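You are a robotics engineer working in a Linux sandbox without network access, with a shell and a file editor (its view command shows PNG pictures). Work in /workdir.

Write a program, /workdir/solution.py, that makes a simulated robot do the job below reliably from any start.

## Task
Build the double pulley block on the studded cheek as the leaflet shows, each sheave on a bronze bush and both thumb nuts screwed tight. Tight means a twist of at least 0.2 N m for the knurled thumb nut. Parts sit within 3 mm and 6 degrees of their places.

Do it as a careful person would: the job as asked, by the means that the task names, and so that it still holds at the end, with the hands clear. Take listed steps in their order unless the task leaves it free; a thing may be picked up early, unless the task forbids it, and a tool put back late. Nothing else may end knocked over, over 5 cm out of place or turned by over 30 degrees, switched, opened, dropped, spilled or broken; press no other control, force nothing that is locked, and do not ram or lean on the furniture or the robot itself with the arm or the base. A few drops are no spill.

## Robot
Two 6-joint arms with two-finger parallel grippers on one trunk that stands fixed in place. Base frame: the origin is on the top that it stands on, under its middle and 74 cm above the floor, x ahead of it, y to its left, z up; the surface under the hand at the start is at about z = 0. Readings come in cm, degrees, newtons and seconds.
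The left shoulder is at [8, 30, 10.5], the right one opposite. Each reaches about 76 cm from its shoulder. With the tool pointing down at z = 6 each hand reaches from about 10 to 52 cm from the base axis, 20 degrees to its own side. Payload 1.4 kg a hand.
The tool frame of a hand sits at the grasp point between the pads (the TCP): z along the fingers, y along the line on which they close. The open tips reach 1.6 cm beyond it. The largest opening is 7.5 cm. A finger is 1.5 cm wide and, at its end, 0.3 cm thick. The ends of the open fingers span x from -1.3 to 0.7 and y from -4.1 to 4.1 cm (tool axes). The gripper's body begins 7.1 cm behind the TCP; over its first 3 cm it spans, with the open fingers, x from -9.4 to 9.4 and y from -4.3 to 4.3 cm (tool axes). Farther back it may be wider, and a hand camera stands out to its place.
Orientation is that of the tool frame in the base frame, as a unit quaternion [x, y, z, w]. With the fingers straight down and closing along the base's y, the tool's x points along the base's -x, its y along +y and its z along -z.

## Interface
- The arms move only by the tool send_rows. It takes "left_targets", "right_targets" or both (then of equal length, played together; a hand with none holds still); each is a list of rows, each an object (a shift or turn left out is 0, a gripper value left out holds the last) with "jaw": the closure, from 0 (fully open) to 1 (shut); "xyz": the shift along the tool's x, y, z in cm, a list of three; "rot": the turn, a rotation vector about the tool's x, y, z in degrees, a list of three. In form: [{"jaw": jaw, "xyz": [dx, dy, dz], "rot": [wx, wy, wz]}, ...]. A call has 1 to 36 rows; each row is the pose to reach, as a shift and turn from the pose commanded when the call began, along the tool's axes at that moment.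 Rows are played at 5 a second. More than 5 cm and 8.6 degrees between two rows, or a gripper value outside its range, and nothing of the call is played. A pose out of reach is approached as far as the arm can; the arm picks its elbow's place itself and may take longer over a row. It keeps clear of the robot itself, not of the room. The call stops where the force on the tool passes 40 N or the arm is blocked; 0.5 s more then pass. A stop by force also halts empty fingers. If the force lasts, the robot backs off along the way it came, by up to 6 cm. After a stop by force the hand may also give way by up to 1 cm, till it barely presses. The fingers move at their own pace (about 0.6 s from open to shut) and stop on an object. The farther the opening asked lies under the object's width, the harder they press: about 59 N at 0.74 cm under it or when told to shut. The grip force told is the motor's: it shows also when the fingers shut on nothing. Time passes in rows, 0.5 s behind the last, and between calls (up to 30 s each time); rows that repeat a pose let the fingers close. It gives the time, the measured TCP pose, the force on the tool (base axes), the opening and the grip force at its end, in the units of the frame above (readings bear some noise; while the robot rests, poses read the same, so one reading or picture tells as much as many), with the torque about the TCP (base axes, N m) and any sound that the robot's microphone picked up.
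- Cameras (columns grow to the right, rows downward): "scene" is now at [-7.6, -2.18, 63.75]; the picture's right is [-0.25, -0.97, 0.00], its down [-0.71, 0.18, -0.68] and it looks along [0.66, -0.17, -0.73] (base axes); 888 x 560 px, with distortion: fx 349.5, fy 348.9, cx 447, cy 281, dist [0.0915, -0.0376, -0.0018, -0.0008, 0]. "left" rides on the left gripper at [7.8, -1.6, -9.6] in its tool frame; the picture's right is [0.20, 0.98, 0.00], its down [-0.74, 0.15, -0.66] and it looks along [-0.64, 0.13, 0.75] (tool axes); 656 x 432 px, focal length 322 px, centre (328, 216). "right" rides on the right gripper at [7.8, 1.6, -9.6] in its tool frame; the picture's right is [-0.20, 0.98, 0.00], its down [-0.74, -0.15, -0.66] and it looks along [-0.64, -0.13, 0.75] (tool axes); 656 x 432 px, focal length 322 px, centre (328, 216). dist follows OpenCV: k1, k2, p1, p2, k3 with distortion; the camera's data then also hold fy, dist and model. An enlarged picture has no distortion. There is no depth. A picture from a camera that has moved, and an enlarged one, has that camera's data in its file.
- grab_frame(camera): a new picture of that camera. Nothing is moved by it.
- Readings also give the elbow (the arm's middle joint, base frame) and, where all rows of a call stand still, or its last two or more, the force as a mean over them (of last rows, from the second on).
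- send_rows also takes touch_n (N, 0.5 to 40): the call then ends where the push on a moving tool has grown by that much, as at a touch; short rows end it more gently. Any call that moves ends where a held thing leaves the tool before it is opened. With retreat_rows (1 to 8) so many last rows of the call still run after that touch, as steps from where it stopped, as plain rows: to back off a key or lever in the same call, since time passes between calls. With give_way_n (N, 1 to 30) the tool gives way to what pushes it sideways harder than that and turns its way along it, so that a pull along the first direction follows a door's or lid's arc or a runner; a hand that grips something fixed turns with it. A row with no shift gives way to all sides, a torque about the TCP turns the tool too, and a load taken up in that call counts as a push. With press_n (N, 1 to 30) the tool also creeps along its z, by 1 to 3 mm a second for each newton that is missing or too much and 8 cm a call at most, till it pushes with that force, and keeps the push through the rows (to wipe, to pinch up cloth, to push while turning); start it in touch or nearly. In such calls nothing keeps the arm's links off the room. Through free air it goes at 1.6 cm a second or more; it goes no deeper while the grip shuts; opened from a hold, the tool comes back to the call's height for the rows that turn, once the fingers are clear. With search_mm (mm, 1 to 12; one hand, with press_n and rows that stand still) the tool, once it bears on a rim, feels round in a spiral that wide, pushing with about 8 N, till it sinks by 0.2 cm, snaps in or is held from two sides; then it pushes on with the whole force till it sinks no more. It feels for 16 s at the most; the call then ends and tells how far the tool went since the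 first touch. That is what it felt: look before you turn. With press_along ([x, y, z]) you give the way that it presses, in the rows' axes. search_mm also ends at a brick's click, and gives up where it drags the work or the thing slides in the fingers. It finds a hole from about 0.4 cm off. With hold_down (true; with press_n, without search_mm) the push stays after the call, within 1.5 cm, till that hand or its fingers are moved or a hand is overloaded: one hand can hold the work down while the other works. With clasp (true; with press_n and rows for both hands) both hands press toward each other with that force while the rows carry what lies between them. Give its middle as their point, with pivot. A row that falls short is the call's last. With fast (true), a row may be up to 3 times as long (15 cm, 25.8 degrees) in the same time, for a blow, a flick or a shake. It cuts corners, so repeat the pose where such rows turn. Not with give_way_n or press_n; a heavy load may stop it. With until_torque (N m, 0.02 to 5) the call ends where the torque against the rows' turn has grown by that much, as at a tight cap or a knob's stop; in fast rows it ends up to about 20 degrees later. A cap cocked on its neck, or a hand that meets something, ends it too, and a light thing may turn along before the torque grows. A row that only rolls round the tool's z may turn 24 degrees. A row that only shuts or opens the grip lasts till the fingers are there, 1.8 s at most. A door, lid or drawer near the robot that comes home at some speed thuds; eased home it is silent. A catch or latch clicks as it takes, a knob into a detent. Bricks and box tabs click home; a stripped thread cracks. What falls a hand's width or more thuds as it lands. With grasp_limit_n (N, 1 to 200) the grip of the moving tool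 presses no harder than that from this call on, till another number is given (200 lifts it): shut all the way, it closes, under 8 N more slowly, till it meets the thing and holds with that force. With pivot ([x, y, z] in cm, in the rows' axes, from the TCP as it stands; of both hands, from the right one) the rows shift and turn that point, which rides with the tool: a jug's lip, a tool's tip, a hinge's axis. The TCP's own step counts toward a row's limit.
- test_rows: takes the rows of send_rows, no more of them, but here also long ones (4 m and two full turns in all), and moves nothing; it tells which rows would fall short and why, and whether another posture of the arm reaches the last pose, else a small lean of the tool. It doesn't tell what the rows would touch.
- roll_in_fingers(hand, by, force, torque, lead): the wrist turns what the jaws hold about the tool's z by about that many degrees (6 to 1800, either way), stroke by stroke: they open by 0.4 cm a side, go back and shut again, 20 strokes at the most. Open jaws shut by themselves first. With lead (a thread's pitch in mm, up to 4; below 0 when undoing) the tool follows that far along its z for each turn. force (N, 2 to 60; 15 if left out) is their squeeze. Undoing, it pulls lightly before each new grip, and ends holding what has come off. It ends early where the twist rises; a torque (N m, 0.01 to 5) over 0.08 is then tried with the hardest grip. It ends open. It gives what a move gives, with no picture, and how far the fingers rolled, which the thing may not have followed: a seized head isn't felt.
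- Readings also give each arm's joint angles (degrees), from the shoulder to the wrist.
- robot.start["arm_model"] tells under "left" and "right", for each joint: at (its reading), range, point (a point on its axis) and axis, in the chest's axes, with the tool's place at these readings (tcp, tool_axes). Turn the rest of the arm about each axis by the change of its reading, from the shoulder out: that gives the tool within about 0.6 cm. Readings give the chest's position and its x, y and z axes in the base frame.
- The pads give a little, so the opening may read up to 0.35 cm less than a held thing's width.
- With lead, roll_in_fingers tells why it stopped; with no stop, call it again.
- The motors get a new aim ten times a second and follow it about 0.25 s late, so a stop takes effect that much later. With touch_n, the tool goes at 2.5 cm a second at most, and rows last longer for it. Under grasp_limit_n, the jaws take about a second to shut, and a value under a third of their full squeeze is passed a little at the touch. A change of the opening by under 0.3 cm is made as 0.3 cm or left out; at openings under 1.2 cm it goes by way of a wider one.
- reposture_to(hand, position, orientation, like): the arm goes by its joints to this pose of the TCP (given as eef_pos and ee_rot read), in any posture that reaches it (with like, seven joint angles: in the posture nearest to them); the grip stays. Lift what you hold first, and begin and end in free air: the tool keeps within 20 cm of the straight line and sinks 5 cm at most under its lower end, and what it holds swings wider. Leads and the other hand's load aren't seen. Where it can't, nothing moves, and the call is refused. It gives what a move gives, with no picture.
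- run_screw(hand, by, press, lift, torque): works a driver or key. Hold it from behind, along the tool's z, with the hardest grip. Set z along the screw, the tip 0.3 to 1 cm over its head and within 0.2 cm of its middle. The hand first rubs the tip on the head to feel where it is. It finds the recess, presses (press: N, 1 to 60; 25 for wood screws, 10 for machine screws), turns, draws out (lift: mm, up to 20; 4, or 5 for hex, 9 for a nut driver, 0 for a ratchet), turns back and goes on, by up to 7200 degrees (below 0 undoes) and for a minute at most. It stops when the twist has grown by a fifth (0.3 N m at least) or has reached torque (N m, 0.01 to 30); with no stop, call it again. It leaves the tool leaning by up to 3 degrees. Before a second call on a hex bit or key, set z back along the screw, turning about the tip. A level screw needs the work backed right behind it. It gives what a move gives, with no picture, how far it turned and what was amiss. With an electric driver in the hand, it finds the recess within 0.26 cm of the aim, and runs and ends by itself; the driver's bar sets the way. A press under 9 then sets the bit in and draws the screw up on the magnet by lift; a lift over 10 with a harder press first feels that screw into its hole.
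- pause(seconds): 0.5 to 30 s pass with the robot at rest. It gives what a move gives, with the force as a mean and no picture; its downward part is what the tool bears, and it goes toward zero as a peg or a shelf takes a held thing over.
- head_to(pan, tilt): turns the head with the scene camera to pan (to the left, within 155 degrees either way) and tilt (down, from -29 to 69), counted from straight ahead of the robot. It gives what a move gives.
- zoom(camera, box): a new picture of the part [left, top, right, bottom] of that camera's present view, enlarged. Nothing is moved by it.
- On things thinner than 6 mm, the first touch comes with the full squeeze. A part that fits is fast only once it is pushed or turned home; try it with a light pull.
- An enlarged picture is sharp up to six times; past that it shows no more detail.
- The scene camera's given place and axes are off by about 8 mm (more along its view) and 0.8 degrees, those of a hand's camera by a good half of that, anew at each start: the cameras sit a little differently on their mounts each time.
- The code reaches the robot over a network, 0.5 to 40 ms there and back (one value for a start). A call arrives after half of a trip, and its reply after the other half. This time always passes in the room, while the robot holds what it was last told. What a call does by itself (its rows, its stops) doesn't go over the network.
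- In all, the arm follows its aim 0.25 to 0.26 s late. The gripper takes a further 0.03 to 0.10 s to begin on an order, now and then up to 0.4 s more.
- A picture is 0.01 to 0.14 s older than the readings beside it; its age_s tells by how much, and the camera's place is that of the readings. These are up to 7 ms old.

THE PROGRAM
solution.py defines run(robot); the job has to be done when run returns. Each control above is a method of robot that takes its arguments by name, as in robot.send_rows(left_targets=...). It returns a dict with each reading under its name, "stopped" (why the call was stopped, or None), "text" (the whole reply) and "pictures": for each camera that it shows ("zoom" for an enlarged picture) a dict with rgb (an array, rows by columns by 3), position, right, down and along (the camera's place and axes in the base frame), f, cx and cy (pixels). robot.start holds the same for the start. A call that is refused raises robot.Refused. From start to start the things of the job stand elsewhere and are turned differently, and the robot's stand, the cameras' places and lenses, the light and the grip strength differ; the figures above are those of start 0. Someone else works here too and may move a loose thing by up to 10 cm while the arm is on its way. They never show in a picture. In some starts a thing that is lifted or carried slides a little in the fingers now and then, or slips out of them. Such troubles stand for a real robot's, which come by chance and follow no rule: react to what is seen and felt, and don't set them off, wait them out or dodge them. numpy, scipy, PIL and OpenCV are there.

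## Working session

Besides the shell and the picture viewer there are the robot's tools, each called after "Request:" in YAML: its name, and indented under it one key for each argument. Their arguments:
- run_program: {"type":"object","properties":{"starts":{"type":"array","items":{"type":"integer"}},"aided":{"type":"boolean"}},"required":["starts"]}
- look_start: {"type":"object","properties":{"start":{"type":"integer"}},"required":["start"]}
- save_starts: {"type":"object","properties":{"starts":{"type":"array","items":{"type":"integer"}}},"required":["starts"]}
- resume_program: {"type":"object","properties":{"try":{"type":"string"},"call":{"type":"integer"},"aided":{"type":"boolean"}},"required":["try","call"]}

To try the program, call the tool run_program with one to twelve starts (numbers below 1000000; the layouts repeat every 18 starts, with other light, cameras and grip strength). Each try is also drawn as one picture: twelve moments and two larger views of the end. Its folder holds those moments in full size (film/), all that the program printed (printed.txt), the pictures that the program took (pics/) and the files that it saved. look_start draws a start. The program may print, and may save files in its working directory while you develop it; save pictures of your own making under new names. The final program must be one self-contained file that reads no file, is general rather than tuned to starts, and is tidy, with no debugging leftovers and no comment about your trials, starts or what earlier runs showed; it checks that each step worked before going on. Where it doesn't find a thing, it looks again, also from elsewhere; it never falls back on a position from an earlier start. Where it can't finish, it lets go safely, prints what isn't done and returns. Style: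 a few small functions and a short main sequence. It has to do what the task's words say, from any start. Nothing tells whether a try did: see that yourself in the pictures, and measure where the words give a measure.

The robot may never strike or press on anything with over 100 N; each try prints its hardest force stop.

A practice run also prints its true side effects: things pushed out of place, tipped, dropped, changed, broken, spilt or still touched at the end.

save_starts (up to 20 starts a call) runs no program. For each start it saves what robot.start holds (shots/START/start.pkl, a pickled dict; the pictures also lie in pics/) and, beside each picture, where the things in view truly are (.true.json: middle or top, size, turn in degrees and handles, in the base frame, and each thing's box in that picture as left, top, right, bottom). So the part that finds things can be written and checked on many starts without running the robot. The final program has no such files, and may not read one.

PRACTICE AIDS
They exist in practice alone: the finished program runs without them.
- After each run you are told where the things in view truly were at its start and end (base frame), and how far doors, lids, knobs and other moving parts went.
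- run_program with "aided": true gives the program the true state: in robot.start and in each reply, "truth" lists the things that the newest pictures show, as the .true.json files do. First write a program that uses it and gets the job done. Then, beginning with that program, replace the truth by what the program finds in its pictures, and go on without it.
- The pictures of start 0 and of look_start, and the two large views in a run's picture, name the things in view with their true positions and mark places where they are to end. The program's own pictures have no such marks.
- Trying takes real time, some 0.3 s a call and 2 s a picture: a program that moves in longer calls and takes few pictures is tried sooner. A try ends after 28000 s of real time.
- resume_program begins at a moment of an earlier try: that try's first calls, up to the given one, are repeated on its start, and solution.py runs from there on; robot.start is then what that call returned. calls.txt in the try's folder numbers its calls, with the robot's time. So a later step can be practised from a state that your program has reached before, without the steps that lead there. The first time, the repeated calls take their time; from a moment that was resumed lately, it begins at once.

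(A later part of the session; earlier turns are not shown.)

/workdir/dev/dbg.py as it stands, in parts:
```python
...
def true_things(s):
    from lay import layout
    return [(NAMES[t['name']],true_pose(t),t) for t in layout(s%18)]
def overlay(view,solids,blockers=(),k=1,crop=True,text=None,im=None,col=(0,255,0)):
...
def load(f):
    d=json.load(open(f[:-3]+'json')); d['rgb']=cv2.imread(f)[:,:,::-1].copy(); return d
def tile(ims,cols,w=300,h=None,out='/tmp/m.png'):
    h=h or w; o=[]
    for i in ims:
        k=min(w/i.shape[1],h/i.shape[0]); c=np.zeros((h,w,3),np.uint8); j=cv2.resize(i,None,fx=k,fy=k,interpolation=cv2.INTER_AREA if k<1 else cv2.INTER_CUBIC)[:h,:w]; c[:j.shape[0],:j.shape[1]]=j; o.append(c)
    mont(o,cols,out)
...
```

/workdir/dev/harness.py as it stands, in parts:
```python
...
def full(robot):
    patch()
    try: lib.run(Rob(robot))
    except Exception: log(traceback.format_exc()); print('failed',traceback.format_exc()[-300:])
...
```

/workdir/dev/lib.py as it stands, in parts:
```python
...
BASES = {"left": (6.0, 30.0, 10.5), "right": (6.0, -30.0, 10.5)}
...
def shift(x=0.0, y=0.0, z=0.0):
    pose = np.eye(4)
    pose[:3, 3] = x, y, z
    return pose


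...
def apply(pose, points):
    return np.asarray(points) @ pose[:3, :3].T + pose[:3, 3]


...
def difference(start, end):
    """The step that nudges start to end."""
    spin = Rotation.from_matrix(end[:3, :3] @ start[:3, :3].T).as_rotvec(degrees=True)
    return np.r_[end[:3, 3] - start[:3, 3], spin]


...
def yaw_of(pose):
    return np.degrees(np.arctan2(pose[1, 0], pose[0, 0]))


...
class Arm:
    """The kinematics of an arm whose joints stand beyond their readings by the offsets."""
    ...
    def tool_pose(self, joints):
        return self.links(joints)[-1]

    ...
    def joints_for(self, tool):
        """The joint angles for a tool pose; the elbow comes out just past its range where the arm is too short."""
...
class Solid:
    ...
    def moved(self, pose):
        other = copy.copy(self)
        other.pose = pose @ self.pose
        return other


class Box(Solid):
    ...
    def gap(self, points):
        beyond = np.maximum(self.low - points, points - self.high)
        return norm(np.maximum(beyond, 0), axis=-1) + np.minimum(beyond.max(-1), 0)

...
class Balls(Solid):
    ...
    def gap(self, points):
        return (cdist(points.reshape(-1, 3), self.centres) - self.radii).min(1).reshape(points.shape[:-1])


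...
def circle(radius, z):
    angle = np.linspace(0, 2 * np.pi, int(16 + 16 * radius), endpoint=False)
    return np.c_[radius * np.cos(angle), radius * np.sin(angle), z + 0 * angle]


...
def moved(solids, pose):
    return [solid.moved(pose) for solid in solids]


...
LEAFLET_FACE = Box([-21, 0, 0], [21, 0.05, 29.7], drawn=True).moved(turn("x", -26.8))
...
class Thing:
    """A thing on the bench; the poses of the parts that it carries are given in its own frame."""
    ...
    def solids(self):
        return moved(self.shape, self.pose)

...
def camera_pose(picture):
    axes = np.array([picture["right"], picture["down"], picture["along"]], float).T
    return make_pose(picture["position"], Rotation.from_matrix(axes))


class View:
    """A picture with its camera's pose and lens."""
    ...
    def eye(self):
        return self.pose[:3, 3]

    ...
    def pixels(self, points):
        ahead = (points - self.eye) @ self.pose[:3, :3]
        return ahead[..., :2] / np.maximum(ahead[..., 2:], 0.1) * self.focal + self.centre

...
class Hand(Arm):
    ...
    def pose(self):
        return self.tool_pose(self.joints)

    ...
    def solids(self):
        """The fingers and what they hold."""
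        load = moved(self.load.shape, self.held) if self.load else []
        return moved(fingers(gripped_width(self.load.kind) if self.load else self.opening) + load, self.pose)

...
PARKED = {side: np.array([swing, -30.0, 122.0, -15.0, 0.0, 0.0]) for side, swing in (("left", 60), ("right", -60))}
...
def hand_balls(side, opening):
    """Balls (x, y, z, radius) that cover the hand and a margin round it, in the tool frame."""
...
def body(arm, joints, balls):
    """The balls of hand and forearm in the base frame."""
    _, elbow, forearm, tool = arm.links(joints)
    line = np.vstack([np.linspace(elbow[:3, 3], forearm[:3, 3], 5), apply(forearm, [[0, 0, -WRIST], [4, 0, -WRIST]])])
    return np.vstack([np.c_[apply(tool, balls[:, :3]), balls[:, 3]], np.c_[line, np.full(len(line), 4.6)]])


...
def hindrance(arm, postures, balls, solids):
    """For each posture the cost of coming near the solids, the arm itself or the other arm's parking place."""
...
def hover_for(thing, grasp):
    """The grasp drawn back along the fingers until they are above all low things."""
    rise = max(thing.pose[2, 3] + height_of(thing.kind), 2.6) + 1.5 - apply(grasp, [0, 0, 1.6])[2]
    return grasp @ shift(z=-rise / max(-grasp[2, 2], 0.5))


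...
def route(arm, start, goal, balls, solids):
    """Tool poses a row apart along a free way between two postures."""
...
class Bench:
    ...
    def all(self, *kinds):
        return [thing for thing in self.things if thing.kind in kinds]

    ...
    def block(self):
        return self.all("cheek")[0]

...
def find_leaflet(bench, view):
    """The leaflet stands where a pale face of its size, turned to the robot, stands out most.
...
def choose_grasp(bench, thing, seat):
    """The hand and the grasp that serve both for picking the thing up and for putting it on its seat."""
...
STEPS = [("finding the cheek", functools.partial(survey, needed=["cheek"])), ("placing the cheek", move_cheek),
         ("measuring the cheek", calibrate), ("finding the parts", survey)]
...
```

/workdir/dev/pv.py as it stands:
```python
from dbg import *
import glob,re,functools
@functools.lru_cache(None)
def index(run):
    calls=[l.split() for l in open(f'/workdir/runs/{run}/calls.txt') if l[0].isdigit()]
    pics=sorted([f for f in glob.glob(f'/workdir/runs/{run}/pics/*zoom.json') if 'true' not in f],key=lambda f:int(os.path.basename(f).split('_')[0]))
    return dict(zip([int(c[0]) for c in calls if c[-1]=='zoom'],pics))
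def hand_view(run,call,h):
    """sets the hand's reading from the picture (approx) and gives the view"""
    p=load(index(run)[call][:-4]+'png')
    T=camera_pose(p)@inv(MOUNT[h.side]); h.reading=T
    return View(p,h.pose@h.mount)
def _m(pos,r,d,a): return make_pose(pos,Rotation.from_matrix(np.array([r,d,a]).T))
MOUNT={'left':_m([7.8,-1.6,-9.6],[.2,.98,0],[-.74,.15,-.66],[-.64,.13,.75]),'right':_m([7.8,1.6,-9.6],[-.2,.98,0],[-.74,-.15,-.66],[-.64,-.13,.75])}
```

```bash
cd /workdir; export PYTHONPATH=dev:$PYTHONPATH OMP_NUM_THREADS=1; cat dev/t46.py | head -20; cat > dev/t51.py <<'E'
# leaflet estimate vs truth for finished runs
from pv import *
class B: pass
ims=[]
for run in sys.argv[1:]:
    s=int(run.split('start')[1]); idx=index(run); p=load(idx[min(idx)][:-4]+'png'); v=View(p,camera_pose(p)); b=B()
    L=find_leaflet(b,v); T=[T for k,T,t in true_things(s) if k=='leaflet'][0]@shift(0,-9.65); T[2,3]=0
    print(run,s%18,L.pose[:2,3],'%.1f'%yaw_of(L.pose),'true',T[:2,3],'%.1f'%yaw_of(T),'err',(inv(T)@L.pose)[:2,3],'rise %.1f'%b.scene_error[2,3],flush=True)
    ims.append(overlay(v,[LEAFLET_FACE.moved(L.pose@shift(z=.9-b.scene_error[2,3]))],crop=False,text=run))
tile(ims,3,592,373)
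E
python3 dev/t51.py 040_start10{00,01,02,03,04,05,06,07,08,09,10,11}; python3 - <<'E'
import json
for t in json.load(open('shots/1000/pics/000_scene.true.json')): print(t)
E
```

```text
# plate candidates in the first scene views: t46.py runs...
from dbg import *
import pv, lib
def scene_views(run,a,b):
    idx=pv.index(run); views=[]
    for c in range(a,b+1):
        if c in idx:
            p=load(idx[c][:-4]+'png')
            if p['position'][2]<60 or p['f']<450: continue
            v=View(p,camera_pose(p)); best=None
            for x in range(-10,71,20):
                for y in range(-80,81,20):
                    m=np.array([x,y,0.]); e=norm(v.pixels(m)-v.size/2)
                    if v.shows(m) and (best is None or e<best[0]): best=(e,m)
            views.append((best[1],10,v))
    return views
if __name__=='__main__':
  ims=[]
  for run in sys.argv[1:]:
    import re
040_start1000 10 [54.84  4.44] -49.5 true [53.38  3.38] -45.0 err [0.28 1.79] rise 0.0
040_start1001 11 [ 56.56 -11.43] -92.0 true [ 55.75 -10.63] -91.0 err [0.79 0.82] rise 0.0
040_start1002 12 [ 50.04 -10.78] -87.7 true [50.55 -9.8 ] -90.0 err [ 0.98 -0.51] rise 0.4
040_start1003 13 [ 54.66 -14.08] -90.3 true [ 55.95 -14.43] -91.0 err [-0.33 -1.3 ] rise 0.1
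040_start1004 14 [ 52.93 -41.73] -90.4 true [ 51.05 -42.67] -89.0 err [-0.91  1.89] rise 0.0
040_start1005 15 [55.98 -9.31] -89.3 true [ 55.85 -10.27] -89.0 err [-0.95  0.15] rise 0.7
040_start1006 16 [ 53.58 -19.98] -86.7 true [ 53.27 -19.67] -86.0 err [0.33 0.29] rise 0.0
040_start1007 17 [52.03  7.32] -44.1 true [51.2   6.26] -44.0 err [-0.13  1.34] rise -0.1
040_start1008 0 [57.78 -9.7 ] -86.6 true [56.15 -8.9 ] -90.0 err [0.8  1.63] rise 0.0
040_start1009 1 [54.42 -6.72] -41.0 true [55.97 -6.48] -41.0 err [-1.02 -1.19] rise 0.2
040_start1010 2 [55.33  0.64] -42.1 true [55.62  0.34] -43.0 err [-0.41  0.02] rise 0.0
040_start1011 3 [56.47  1.61] -86.0 true [56.55  1.33] -89.0 err [-0.28 -0.08] rise 0.0
time_s
things
```

View /tmp/m.png

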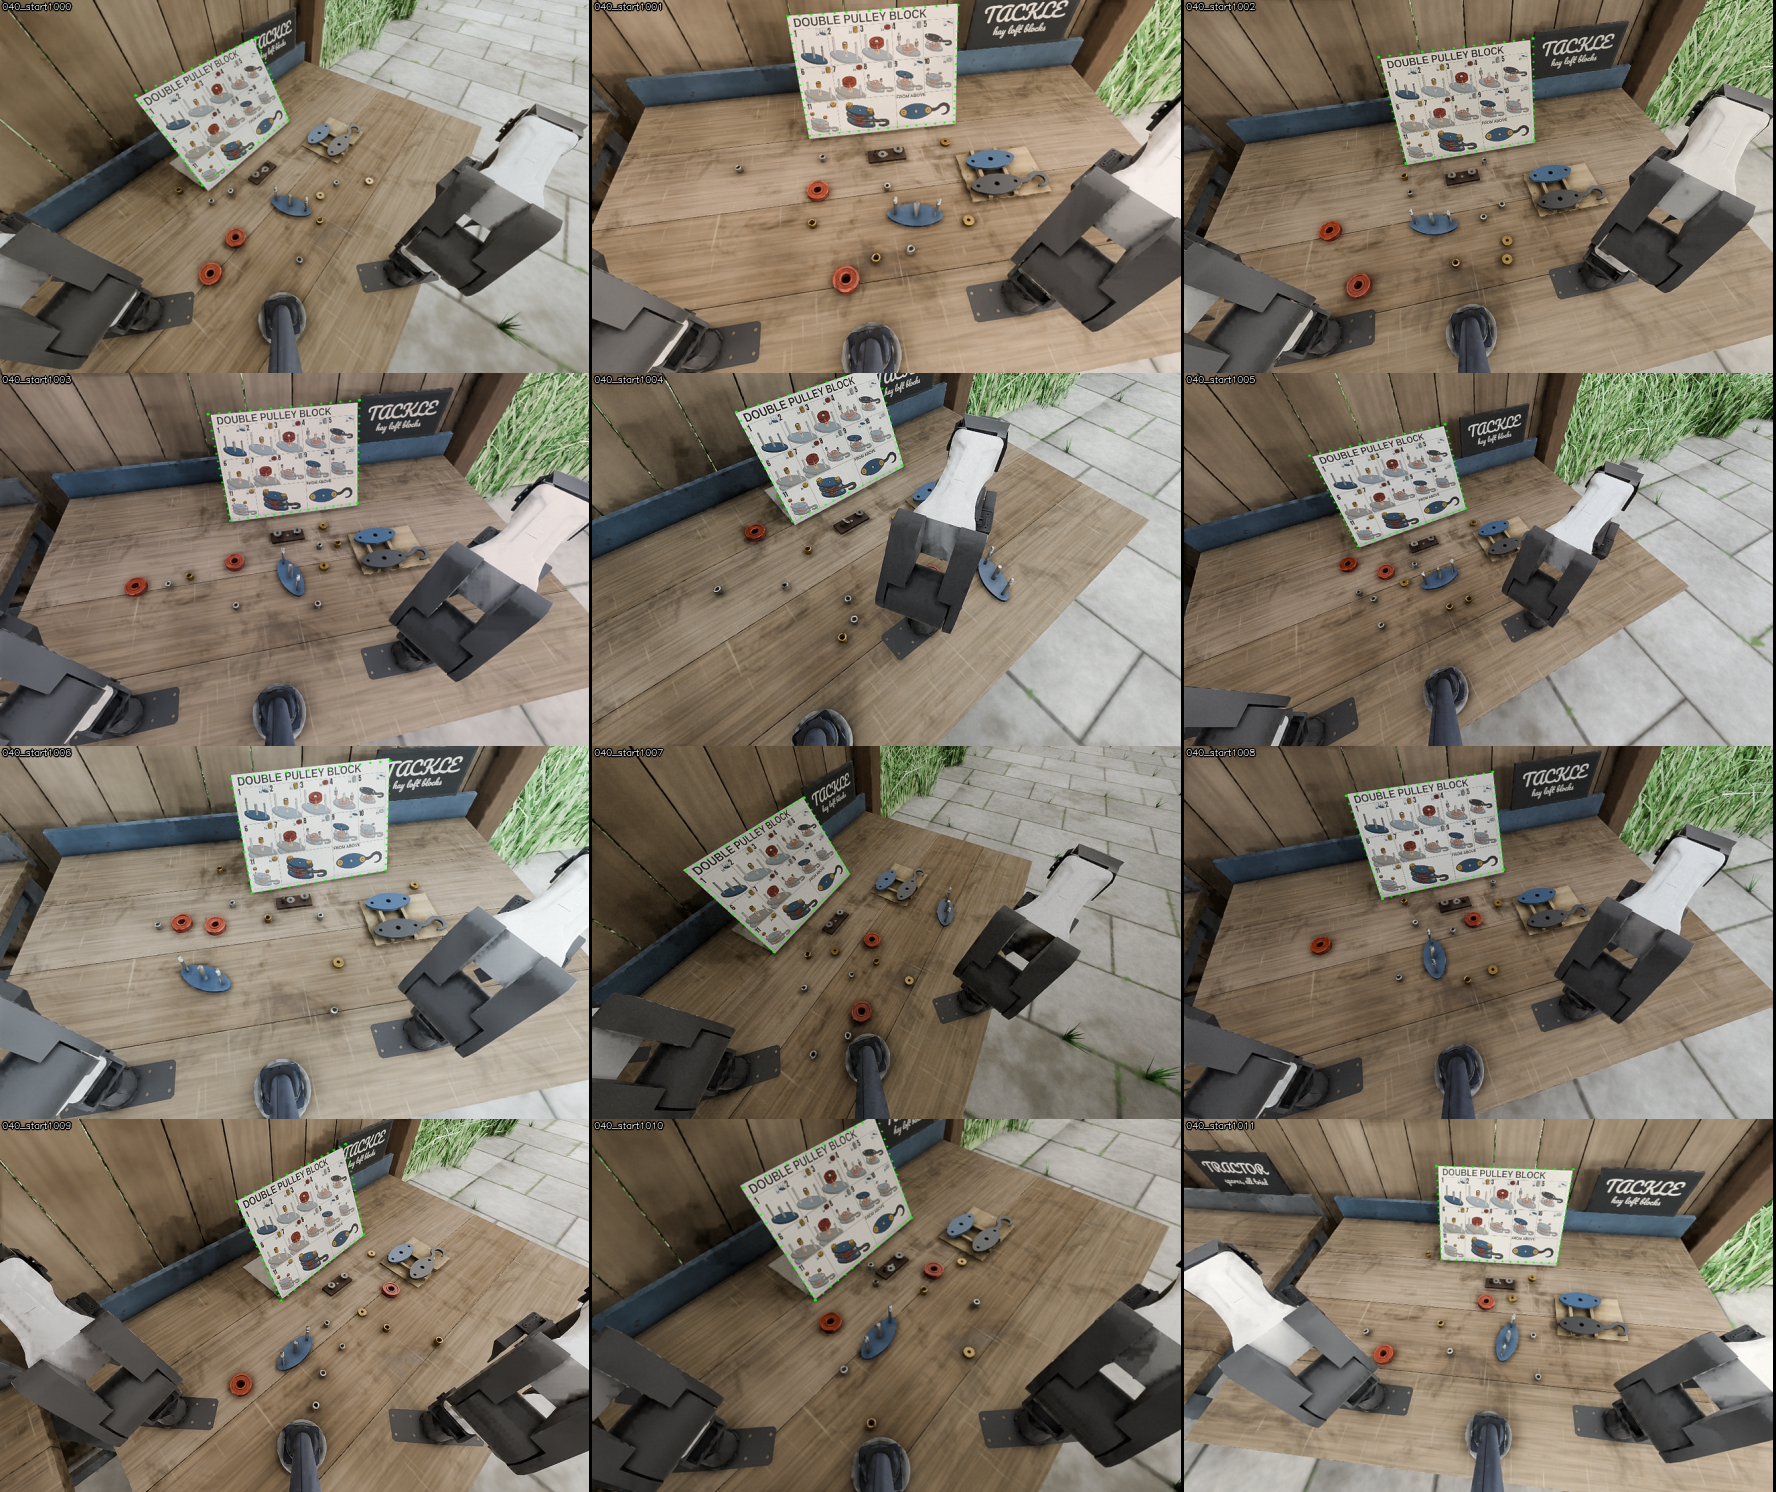

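```bash
cd /workdir; export PYTHONPATH=dev:$PYTHONPATH OMP_NUM_THREADS=1; python3 - <<'E'
from pv import *
for t in json.load(open('shots/1000/pics/000_scene.true.json'))['things']: print(t['name'],t['centre'],t['yaw'],t.get('size'),t.get('foot_top_z'))
ims=[]
for run in ['040_start1000','040_start1008']:
    s=int(run.split('start')[1]); idx=index(run); p=load(idx[min(idx)][:-4]+'png'); v=View(p,camera_pose(p))
    class B: pass
    b=B(); import lib; f0=lib.fit; out=[]
    def fit(*a,**k):
        r=f0(*a,**k); out.append(r); return r
    lib.fit=fit; L=find_leaflet(b,v); lib.fit=f0
    P,q=out[0]; print(P,q,p['f'],p['position'],p['along'])
    T=[T for k,T,t in true_things(s) if k=='leaflet'][0]@shift(0,-9.65); T[2,3]=0.9
    im=overlay(v,[LEAFLET_FACE.moved(P)],k=3,crop=False); im=overlay(v,[LEAFLET_FACE.moved(T)],k=3,im=im,col=(0,0,255)); ims.append(im)
tile(ims,2,800,760)
E
cat > solution.py <<'E'
import sys; sys.path.insert(0,'/workdir/dev')
from harness import *
def run(robot):
    del lib.STEPS[3:]
    full(robot)
E
```

```text
studded cheek [29.3, -6.1, 3.9] -122.0 [12.8, 5.9, 7.7] [0.0, 7.7]
hook plate [52.8, -29.0, 2.2] -46.0 [19.7, 5.9, 0.8] [1.8, 2.6]
top cheek [57.3, -20.9, 2.2] -45.0 [12.8, 5.9, 0.8] [1.8, 2.6]
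bronze bush [22.8, -13.5, 0.9] 34.0 [1.8, 1.7, 1.8] [0.0, 1.8]
rope sheave [21.3, 10.0, 0.8] 17.0 [5.3, 5.3, 1.6] [0.0, 1.7]
steel spacer [35.0, -21.6, 0.9] 48.0 [1.6, 1.6, 1.8] [0.0, 1.8]
steel spacer [12.6, -5.9, 0.9] 46.0 [1.6, 1.6, 1.8] [0.0, 1.8]
bronze bush [39.4, 26.7, 0.9] -65.0 [1.8, 1.7, 1.8] [0.0, 1.8]
rope sheave [12.7, 16.2, 0.8] 178.0 [5.3, 5.3, 1.6] [0.0, 1.7]
steel spacer [33.8, 16.9, 0.9] 24.0 [1.6, 1.6, 1.8] [0.0, 1.8]
steel spacer [36.7, 11.2, 0.9] 26.0 [1.6, 1.6, 1.8] [0.0, 1.8]
thick washer [41.4, 3.2, 2.3] -45.0 [2.3, 2.3, 0.2] [2.2, 2.5]
thick washer [44.2, 0.0, 0.9] -64.0 [2.3, 2.3, 0.2] [0.8, 1.1]
knurled thumb nut [31.3, -15.6, 0.6] 155.0 [2.6, 2.6, 1.2] [0.0, 1.2]
knurled thumb nut [34.4, -32.4, 0.6] 25.0 [2.6, 2.6, 1.2] [0.0, 1.2]
pulley leaflet [60.2, 10.2, 13.3] -45.0 [42.0, 19.3, 26.5] [0.0, 26.5]
[[ 0.65  0.76  0.   55.37]
 [-0.76  0.65  0.03  4.49]
 [ 0.02 -0.02  1.    0.38]
 [ 0.    0.    0.    1.  ]] 0.8783015012741089 361.0 [-8.19, -1.34, 62.73] [0.5783, -0.0994, -0.8098]
[[ 0.06  1.    0.   57.53]
 [-1.    0.06 -0.01 -9.67]
 [-0.01 -0.    1.    1.13]
 [ 0.    0.    0.    1.  ]] 0.7011468410491943 396.8 [-8.37, -2.23, 62.76] [0.5659, -0.1657, -0.8077]
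```

View /tmp/m.png

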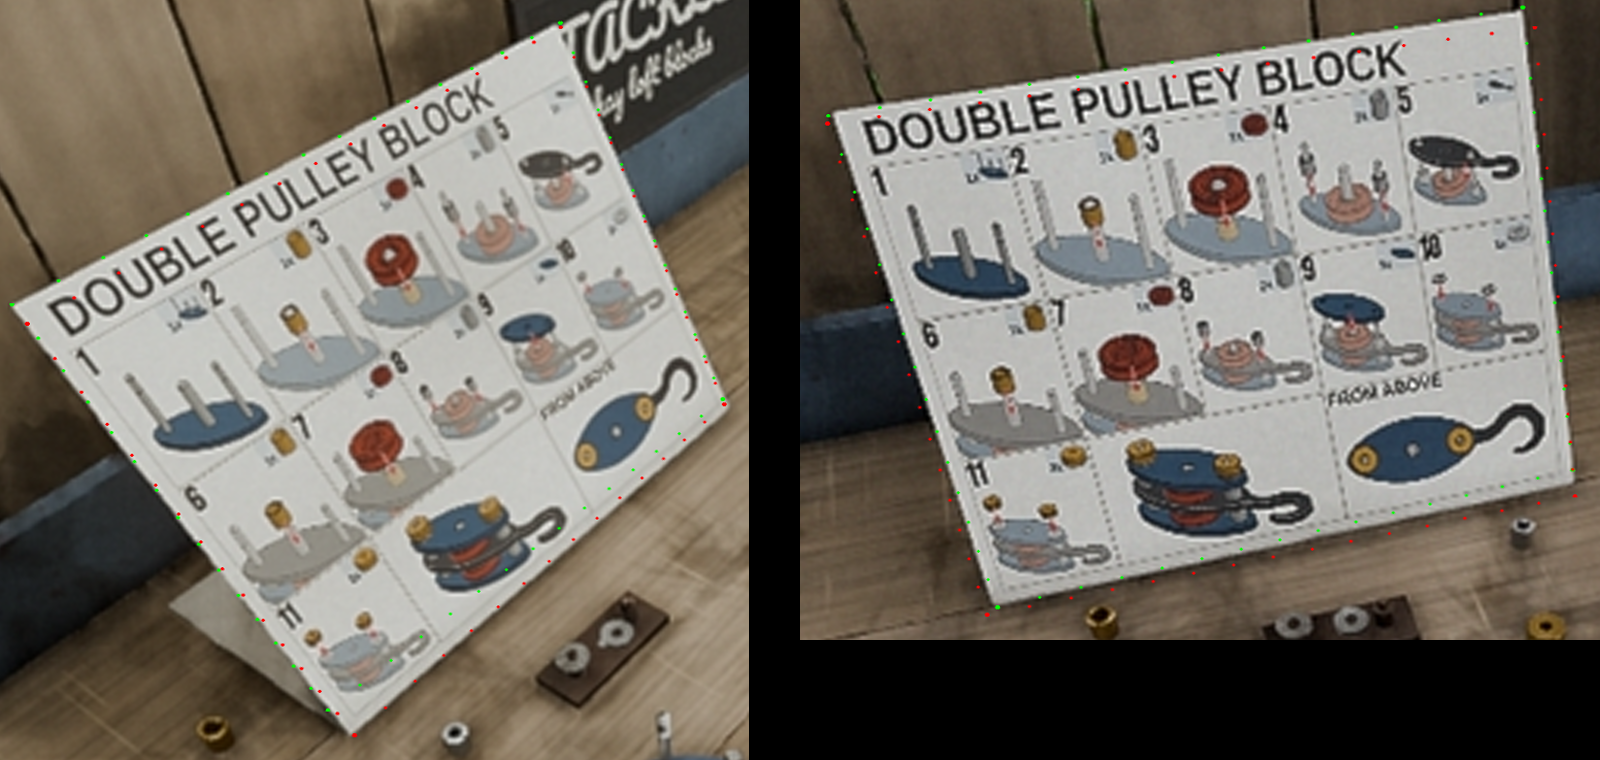

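Request:
run_program:
  starts: [1009,1000]
  aided: true

```text
start 1009: the program ran to its end; ended at 70 s after 40 calls; force stops 0; side effects: none; picture: runs/042_start1009/film.png
truly, at the start (base frame, cm): studded cheek middle [22.5, 2.5, 3.9], turned 141.0 degrees; hook plate middle [56.7, -39.5, 2.2], turned -42.0 degrees; top cheek middle [60.8, -31.5, 2.2], turned -45.0 degrees; bronze bush middle [27.8, -36.1, 0.9], turned 125.0 degrees; rope sheave middle [45.3, -26.0, 0.8], turned 39.0 degrees; steel spacer middle [31.5, -5.8, 0.9], turned 103.0 degrees; steel spacer middle [16.7, -4.6, 0.9], turned 2.0 degrees; bronze bush middle [31.0, -22.6, 0.9], turned 89.0 degrees; rope sheave middle [12.9, 15.2, 0.8], turned -90.0 degrees; steel spacer middle [8.8, -3.0, 0.9], turned -99.0 degrees; steel spacer middle [24.5, -9.8, 0.9], turned 132.0 degrees; thick washer middle [44.9, -7.4, 2.3], turned -45.0 degrees; thick washer middle [49.1, -11.7, 2.3], turned -45.0 degrees; knurled thumb nut middle [36.2, -16.3, 0.6], turned 76.0 degrees; knurled thumb nut middle [61.4, -22.0, 0.6], turned 27.0 degrees; pulley leaflet middle [62.3, 0.8, 13.3], turned -41.0 degrees
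truly, at the end (base frame, cm): studded cheek middle [22.5, 2.5, 3.9], turned 141.0 degrees; hook plate middle [56.7, -39.5, 2.2], turned -42.0 degrees; top cheek middle [60.8, -31.5, 2.2], turned -45.0 degrees; bronze bush middle [27.8, -36.1, 0.9], turned 125.0 degrees; rope sheave middle [45.3, -26.0, 0.8], turned 39.0 degrees; steel spacer middle [31.5, -5.8, 0.9], turned 103.0 degrees; steel spacer middle [16.7, -4.6, 0.9], turned 2.0 degrees; bronze bush middle [31.0, -22.6, 0.9], turned 89.0 degrees; rope sheave middle [12.9, 15.2, 0.8], turned -90.0 degrees; steel spacer middle [8.8, -3.0, 0.9], turned -99.0 degrees; steel spacer middle [24.5, -9.8, 0.9], turned 132.0 degrees; knurled thumb nut middle [36.2, -16.3, 0.6], turned 76.0 degrees; knurled thumb nut middle [61.4, -22.0, 0.6], turned 27.0 degrees; pulley leaflet middle [62.3, 0.8, 13.3], turned -41.0 degrees
[40] Setback: there is no free way for the arm
[40] Setback: there is no free way for the arm
[40] Setback: there is no free way for the arm
[40] Setback: there is no free way for the arm
[40] Setback: there is no free way for the arm
[40] Setback: there is no free way for the arm
[40] Not done: measuring the cheek

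start 1000: the program ran to its end; ended at 145 s after 78 calls; force stops 0; side effects: none; picture: runs/042_start1000/film.png
truly, at the start (base frame, cm): studded cheek middle [29.3, -6.1, 3.9], turned -122.0 degrees; hook plate middle [52.8, -29.0, 2.2], turned -46.0 degrees; top cheek middle [57.3, -20.9, 2.2], turned -45.0 degrees; bronze bush middle [22.8, -13.5, 0.9], turned 34.0 degrees; rope sheave middle [21.3, 10.0, 0.8], turned 17.0 degrees; steel spacer middle [35.0, -21.6, 0.9], turned 48.0 degrees; steel spacer middle [12.6, -5.9, 0.9], turned 46.0 degrees; bronze bush middle [39.4, 26.7, 0.9], turned -65.0 degrees; rope sheave middle [12.7, 16.2, 0.8], turned 178.0 degrees; steel spacer middle [33.8, 16.9, 0.9], turned 24.0 degrees; steel spacer middle [36.7, 11.2, 0.9], turned 26.0 degrees; thick washer middle [41.4, 3.2, 2.3], turned -45.0 degrees; thick washer middle [44.2, 0.0, 0.9], turned -64.0 degrees; knurled thumb nut middle [31.3, -15.6, 0.6], turned 155.0 degrees; knurled thumb nut middle [34.4, -32.4, 0.6], turned 25.0 degrees; pulley leaflet middle [60.2, 10.2, 13.3], turned -45.0 degrees
truly, at the end (base frame, cm): studded cheek middle [24.6, -2.0, 3.9], turned -118.0 degrees; hook plate middle [52.8, -29.0, 2.2], turned -46.0 degrees; top cheek middle [57.3, -20.9, 2.2], turned -45.0 degrees; bronze bush middle [22.8, -13.5, 0.9], turned 34.0 degrees; rope sheave middle [21.3, 10.0, 0.8], turned 17.0 degrees; steel spacer middle [35.0, -21.6, 0.9], turned 48.0 degrees; steel spacer middle [12.6, -5.9, 0.9], turned 46.0 degrees; bronze bush middle [39.4, 26.7, 0.9], turned -65.0 degrees; rope sheave middle [12.7, 16.2, 0.8], turned 178.0 degrees; steel spacer middle [33.8, 16.9, 0.9], turned 24.0 degrees; steel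 spacer middle [36.7, 11.2, 0.9], turned 26.0 degrees; thick washer middle [41.4, 3.2, 2.3], turned -45.0 degrees; thick washer middle [44.2, 0.0, 0.9], turned -64.0 degrees; knurled thumb nut middle [31.3, -15.6, 0.6], turned 155.0 degrees; knurled thumb nut middle [34.4, -32.4, 0.6], turned 25.0 degrees
[78] The block is built and both nuts are tight.
```

```bash
cd /workdir; export PYTHONPATH=dev:$PYTHONPATH OMP_NUM_THREADS=1; cp dev/final_v1.py solution.py; tail -22 runs/042_start1009/log.txt | cut -c1-220; python3 - <<'E'
from pv import *
import lib
B,_=pickle.load(open('runs/042_start1009/cp_2.pkl','rb'))
print([(t.kind,t.pose[:2,3].round()) for t in B.things])
h=B.hands['left']
print(h.joints)
goal=PARKED['left']
for t in B.things: print(t.kind, hindrance(h,[goal],h.balls(),t.solids))
print('--- 1000')
B,_=pickle.load(open('runs/042_start1000/cp_2.pkl','rb'))
L=B.all('leaflet')[0]; T=[T for k,T,t in true_things(1000) if k=='leaflet'][0]@shift(0,-9.65); T[2,3]=0; TL=Thing('leaflet',T)
print(L.pose[:2,3],yaw_of(L.pose))
th=max(B.all('bush'),key=lambda t:t.pose[1,3]); print(th.pose[:3,3])
h,G=choose_grasp(B,th,B.block.pose@shift(z=3.4)); goal=hover_for(th,th.pose@G); print(h.side,h.joints_for(goal),(goal@h.mount)[:3,3])
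balls=h.balls(3.1)
way=route(h,PARKED[h.side],h.joints_for(goal),balls,B.solids())
for P in way:
    b=body(h,h.joints_for(P),balls); o=[]
    for X in (L,TL):
        g=np.min([s.gap(apply(inv(s.pose),b[:,:3]))-b[:,3] for s in X.solids],axis=0); i=g.argmin(); o+=['%.1f'%g[i],balls[i] if i<len(balls) else 'arm%d'%(i-len(balls))]
    print(P[:3,3],h.joints_for(P).round(),*o)
E
```

```text
[29 10]  SORT le(54,-7,0.0)0 ch(22,2,0.0)112 ho(53,-37,1.8)107 ra(53,-37,0.0)0 to(59,-31,1.8)151 st(46,-10,0.0)117 sh(44,-26,0.0)147 sh(13,15,0.0)139 wa(44,-8,2.2)138 nu(60,-22,0.0)137 nu(36,-16,0.0)131 wa(48,-12,2.2)128
[29 10] CHECKPOINT 1 real 73 cpu 40 [0. 0. 0. 0. 0. 0.] [0. 0. 0. 0. 0. 0.] [0. 0.]
[29 10] STEP 1 placing the cheek
[29 10] CHECKPOINT 2 real 73 cpu 40 [0. 0. 0. 0. 0. 0.] [0. 0. 0. 0. 0. 0.] [0. 0.]
[29 10] STEP 2 measuring the cheek
[31 54]    mv l 41 [17.59  0.73 11.41] miss [ 0.21  0.29 -0.09 -0.1   0.06  0.27] F [-3.2, 7.8, -3.4] Mz 0.02 op 7.5 drive
[32 54]  see l cheek q0.74 [ 0.06  0.65 -0.04 -0.    0.01  3.25] z-0.04 tilt0.0 true[ 0.23 -0.24] 
[33 57]    mv l 7 [26.13  5.9  11.42] miss [ 0.09 -0.26 -0.08  0.61  0.15  0.21] F [1.1, -2.1, 1.0] Mz -0.01 op 7.5 drive
[34 57]  see l cheek q0.74 [ 0.24 -0.05  0.    0.04 -0.   -2.36] z-0.04 tilt0.0 true[-0.   -0.19] 
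[35 61]    mv l 13 [20.48  2.73 11.52] miss [-0.02  0.09  0.02 -0.32 -0.13 -0.2 ] F [0.2, 0.4, -0.3] Mz -0.07 op 7.5 drive
[36 61]  see l cheek q0.76 [-0.05 -0.    0.02  0.17  0.11  0.02] z-0.02 tilt0.2 true[ 0.04 -0.18] 
[37 65]    mv l 14 [19.8   7.06 10.12] miss [-0.06  0.07  0.04  0.22  0.46  0.46] F [2.1, -2.6, 2.2] Mz 0.01 op 7.5 drive
[38 65]  see l cheek q0.79 [ 0.09 -0.14  0.01 -0.42 -0.07  0.11] z-0.01 tilt0.2 true[-0.04 -0.04] 
[39 70]    mv l 14 [23.48  4.24 11.57] miss [-0.04 -0.06  0.07 -0.51 -0.26 -0.08] F [1.2, -2.4, 0.8] Mz 0.06 op 7.5 drive
[40 70]  see l cheek q0.73 [-0.23  0.08  0.01  0.22 -0.07 -0.25] z-0.00 tilt0.0 true[ 0.19 -0.13] 
[40 70] SETBACK there is no free way for the arm < attempt calibrate visit travel park drive route
[40 70] SETBACK there is no free way for the arm < attempt clear_hands park drive route
[40 70] SETBACK there is no free way for the arm < attempt clear_hands park drive route
[40 70] SETBACK there is no free way for the arm < attempt clear_hands park drive route
[40 70] SETBACK there is no free way for the arm < attempt clear_hands park drive route
[40 70] SETBACK there is no free way for the arm < attempt clear_hands park drive route
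[40 70] PRINT Not done: measuring the cheek
[('pole', array([0., 0.])), ('leaflet', array([54., -7.])), ('cheek', array([22.,  2.])), ('hook plate', array([ 53., -37.])), ('rack', array([ 53., -37.])), ('top cheek', array([ 59., -31.])), ('stand', array([ 46., -10.])), ('sheave', array([ 44., -26.])), ('sheave', array([13., 15.])), ('washer', array([44., -8.])), ('nut', array([ 60., -22.])), ('nut', array([ 36., -16.])), ('washer', array([ 48., -12.])), ('bush', array([ 30., -23.])), ('spacer', array([ 9., -3.])), ('bush', array([ 27., -36.])), ('spacer', array([ 24., -10.])), ('spacer', array([16., -5.])), ('spacer', array([31., -6.]))]
[ 59.94 -29.99 121.88 -14.9   -0.24  -0.28]
pole [0.03]
leaflet [inf]
cheek [0.03]
hook plate [0.03]
rack [0.03]
top cheek [0.03]
stand [0.03]
sheave [0.03]
sheave [0.03]
washer [0.03]
nut [0.03]
nut [0.03]
washer [0.03]
bush [0.03]
spacer [0.03]
bush [0.03]
spacer [0.03]
spacer [0.03]
spacer [0.03]
--- 1000
[54.33  4.55] -48.793006207540316
[39.75 27.66  0.  ]
left [  3.15  17.71  99.63 -27.33   0.    76.85] [39.98 20.1  14.76]Traceback (most recent call last):
  File "<stdin>", line 16, in <module>
  File "/workdir/dev/lib.py", line 837, in route
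    raise Trouble("there is no free way for the arm")
lib.Trouble: there is no free way for the arm
```

```bash
cd /workdir; export PYTHONPATH=dev:$PYTHONPATH OMP_NUM_THREADS=1; python3 - <<'E'
from pv import *
import lib
for s in range(18):
    T=[T for k,T,t in true_things(s) if k=='leaflet'][0]@shift(0,-9.65); T[2,3]=0; X=Thing('leaflet',T); o=[]
    for side in BASES:
        a=Arm(side); b=body(a,PARKED[side],hand_balls(side,7.5))
        o+=['%.1f'%(s_.gap(apply(inv(s_.pose),b[:,:3]))-b[:,3]).min() for s_ in X.solids]
    print(s,T[:2,3].round(1),round(yaw_of(T)),*o)
print(Arm('left').tool_pose(PARKED['left']))
ims=[]
for run in ['040_start1009','040_start1010','040_start1007','040_start1011']:
    s=int(run.split('start')[1]); idx=index(run); p=load(idx[min(idx)][:-4]+'png'); v=View(p,camera_pose(p))
    T=[T for k,T,t in true_things(s) if k=='leaflet'][0]@shift(0,-9.65); T[2,3]=0
    im=v.rgb[:,:,::-1].copy()
    for y,c in ((19,(0,0,255)),(24,(0,255,0)),(29,(0,255,255))):
        for u in v.pixels(apply(T,[[x,y,0] for x in range(-100,60,3)])): cv2.circle(im,(int(u[0]),int(u[1])),1,c,-1)
    ims.append(im)
tile(ims,2,800,505)
E
```

```text
0 [56.2 -8.9] -90 49.1 50.4 51.6 41.8 42.5 51.6
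1 [56.  -6.5] -41 36.1 37.2 0.3 51.6 53.5 61.3
2 [55.6  0.3] -43 32.2 32.9 7.1 56.3 57.9 67.2
3 [56.6  1.3] -89 44.6 45.7 51.2 46.2 47.6 52.8
4 [ 46.4 -10.6] -92 43.5 44.2 43.8 32.4 32.6 40.6
5 [53.1  2.6] -91 41.8 42.8 49.3 43.3 44.4 47.7
6 [56.8 -9.4] -91 50.1 51.6 53.2 41.8 42.5 51.6
7 [50.   8.1] -44 23.8 24.4 9.7 57.8 59.7 69.3
8 [57.4 -0.7] -46 34.8 35.2 10.5 56.7 59.2 69.0
9 [51.8 -7.8] -46 34.7 35.8 1.6 48.3 50.3 60.0
10 [53.4  3.4] -45 29.2 29.7 9.6 56.8 59.0 68.6
11 [ 55.8 -10.6] -91 50.0 51.3 52.2 40.5 41.1 50.6
12 [50.6 -9.8] -90 45.4 46.3 46.0 36.8 37.2 46.0
13 [ 56.  -14.4] -91 52.3 53.6 52.5 39.5 40.1 50.9
14 [ 51.1 -42.7] -89 68.5 68.6 45.0 34.0 34.4 46.6
15 [ 55.9 -10.3] -89 49.3 50.5 50.3 41.4 42.1 51.9
16 [ 53.3 -19.7] -86 52.6 53.2 44.1 37.7 38.3 50.5
17 [51.2  6.3] -44 25.7 26.3 9.3 57.4 59.2 68.8
[[-0.49 -0.87  0.11 13.31]
 [-0.84  0.5   0.19 42.66]
 [-0.22  0.   -0.97 14.1 ]
 [ 0.    0.    0.    1.  ]]
```

View /tmp/m.png

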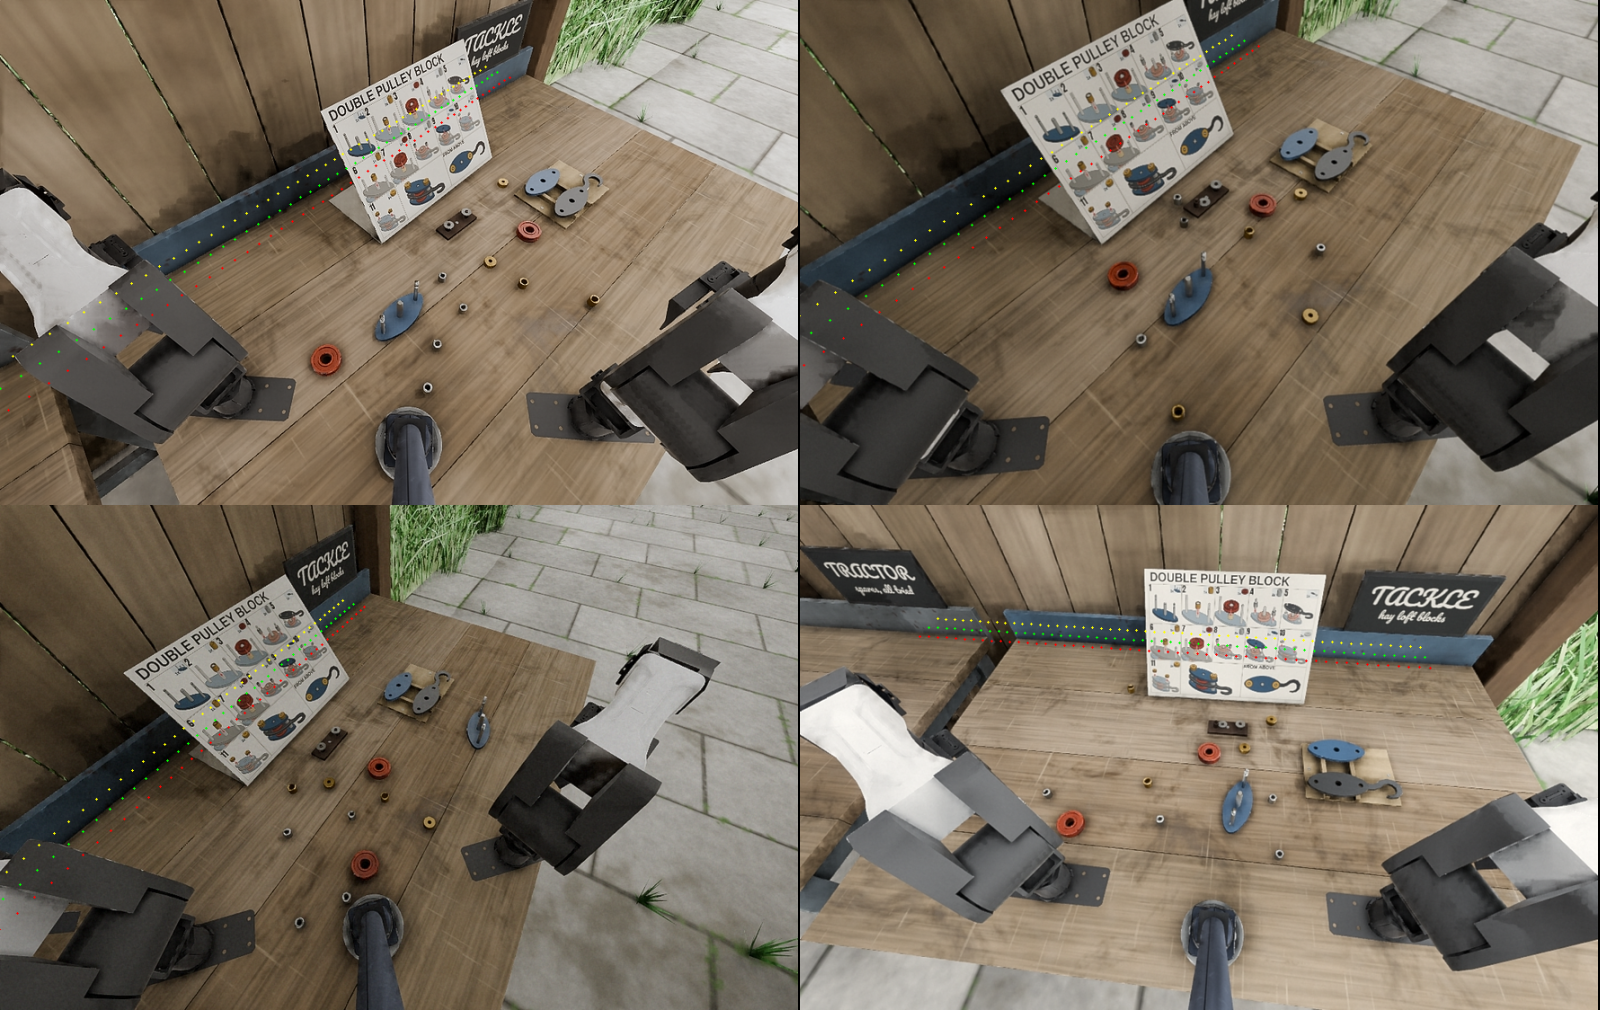

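```bash
cd /workdir; export PYTHONPATH=dev:$PYTHONPATH OMP_NUM_THREADS=1; cat > dev/t52.py <<'E'
# corners of the leaflet in whole-scene zooms, and a model fit against truth
from pv import *
import lib
data=[]; seen=set()
for d in sorted(glob.glob('runs/0[34]*_start*'),reverse=True):
    run=d[5:]; s=int(run.split('start')[1])
    if s in seen or not os.path.exists(d+'/calls.txt'): continue
    idx=index(run)
    if not idx: continue
    p=load(idx[min(idx)][:-4]+'png')
    if p['position'][2]<60 or p['f']>450: continue
    seen.add(s); v=View(p,camera_pose(p))
    class B: pass
    try: L=find_leaflet(B(),v)
    except Trouble: print(run,'none'); continue
    T=[T for k,T,t in true_things(s) if k=='leaflet'][0]@shift(0,-9.65); T[2,3]=0
    data.append((run,p,L.pose,T))
pickle.dump(data,open('/tmp/leaf.pkl','wb')); print(len(data))
E
python3 dev/t52.py; cat > dev/t53.py <<'E'
from pv import *
data=pickle.load(open('/tmp/leaf.pkl','rb')); R=[]
for run,p,L,T in data:
    p=dict(p); p['rgb']=cv2.morphologyEx(p['rgb'],cv2.MORPH_CLOSE,np.ones((5,5),np.uint8)); v=View(p,camera_pose(p))
    P,q=fit(v,[LEAFLET_FACE],shift(z=.9)@L,[1.5,1.5,1.5,1,1,3],rounds=4)
    e=difference(np.eye(4),inv(T)@P); R.append(e); print(run,int(run.split('start')[1])%18,'q%.2f'%q,e,'old',difference(np.eye(4),inv(T)@L)[[0,1,5]])
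R=np.array(R); print(R.mean(0),R.std(0))
E
python3 dev/t53.py | tail -50
```

```text
34
042_start1009 1 q0.79 [ 0.5   0.1  -0.67 -2.94  0.25 -1.05] old [-1.05 -1.21 -0.04]
042_start1000 10 q0.81 [ 0.44  1.55  0.73 -2.37 -0.85 -3.87] old [ 0.3   1.58 -3.79]
040_start1011 3 q0.64 [-0.48 -0.29  0.73 -0.61 -0.82  1.34] old [-0.28 -0.08  2.96]
040_start1008 0 q0.72 [ 0.66  1.2   1.18 -0.76  0.16  2.87] old [0.8  1.63 3.36]
040_start1007 17 q0.89 [-0.78 -0.13  2.22 -2.57  0.67  0.75] old [-0.13  1.34 -0.09]
040_start1006 16 q0.72 [ 0.35 -0.71  2.19 -1.87  1.05  1.28] old [ 0.33  0.29 -0.74]
040_start1005 15 q0.61 [-0.98  0.92 -0.52 -2.18 -0.7  -1.7 ] old [-0.95  0.15 -0.29]
040_start1004 14 q0.74 [-1.46 -0.16  1.85 -1.8   0.72  1.07] old [-0.91  1.89 -1.42]
040_start1003 13 q0.80 [-0.04 -1.35  0.51 -2.75  1.03  2.36] old [-0.33 -1.3   0.67]
040_start1002 12 q0.63 [ 1.27 -0.52  0.13 -3.13  0.03  3.39] old [ 0.98 -0.51  2.27]
039_start144 0 q0.69 [ 0.13 -0.04 -0.3  -1.16  1.19  3.08] old [-0.09 -0.66  2.06]
039_start143 17 q0.79 [ 0.61 -0.21  0.64 -3.    0.38  0.41] old [ 0.35 -0.37  0.62]
039_start140 14 q0.75 [-1.27  0.41  2.12 -1.03  0.17  1.66] old [-0.79  1.33  1.58]
039_start135 9 q0.80 [-0.47  4.47 -0.66 -1.94 -1.36 -3.84] old [-1.71  2.73 -1.96]
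039_start134 8 q0.80 [ 0.57  0.35  1.28 -2.69 -0.24 -0.5 ] old [ 0.75  0.87 -0.62]
039_start133 7 q0.79 [ 0.12  0.1  -1.66 -3.18  1.01  1.05] old [-0.13  0.34  0.16]
039_start128 2 q0.80 [ 0.96 -0.19  1.48 -3.29  0.16 -0.05] old [1.02 0.21 0.28]
038_start123 15 q0.78 [ 0.17  1.81 -0.03 -1.49 -0.16 -0.14] old [0.13 0.99 0.77]
038_start115 7 q0.78 [-2.   -0.91  2.47 -3.47  0.95  1.6 ] old [-1.63  0.44 -0.71]
034_start121 13 q0.82 [-0.58 -0.11  0.34 -1.75  0.11  3.14] old [-0.78 -0.56  2.88]
034_start116 8 q0.80 [-0.93  0.4   0.82 -2.53  0.23  0.2 ] old [-1.39 -0.44  2.27]
034_start109 1 q0.79 [ 0.56  0.76  1.59 -3.14 -0.69 -0.76] old [ 1.04  1.36 -0.49]
031_start98 8 q0.80 [-1.04 -1.62  0.23 -3.32  0.72  1.11] old [-1.77 -2.15  1.2 ]
031_start96 6 q0.70 [-1.11  0.8   0.39 -1.09  0.82  3.76] old [-1.11  0.3   4.05]
031_start95 5 q0.63 [-1.03 -1.13  0.77 -2.43 -0.59 -2.53] old [-0.67 -0.87  0.05]
031_start94 4 q0.85 [-0.96 -0.26  1.35 -2.34  1.64  4.19] old [-1.3   0.52  1.09]
031_start104 14 q0.84 [ 1.85  1.23  0.52 -2.09 -2.23 -3.43] old [ 1.57  0.85 -2.57]
031_start101 11 q0.66 [-0.36 -1.46  0.61 -2.06  1.39  3.08] old [-0.63 -0.91  0.42]
030_start86 14 q0.76 [ 1.52 -1.29  0.87 -2.94 -0.26 -0.84] old [ 1.19 -1.83  0.49]
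030_start80 8 q0.80 [-0.52  0.35  0.56 -3.37 -0.11  1.55] old [-1.08  0.05  2.08]
030_start79 7 q0.83 [-0.65  1.69  0.61 -2.75 -1.36 -3.19] old [-0.91  1.6  -2.54]
030_start68 14 q0.87 [ 0.02  0.73  1.08 -1.99  0.28  1.54] old [0.02 0.86 1.67]
030_start62 8 q0.80 [-0.95  0.84  0.26 -2.61  0.63  0.21] old [-1.47  0.48  0.12]
030_start61 7 q0.79 [ 0.72 -0.07  1.7  -2.28  0.09  0.31] old [1.12 0.58 0.46]
[-0.15  0.21  0.75 -2.32  0.13  0.53] [0.89 1.15 0.91 0.77 0.84 2.15]
```

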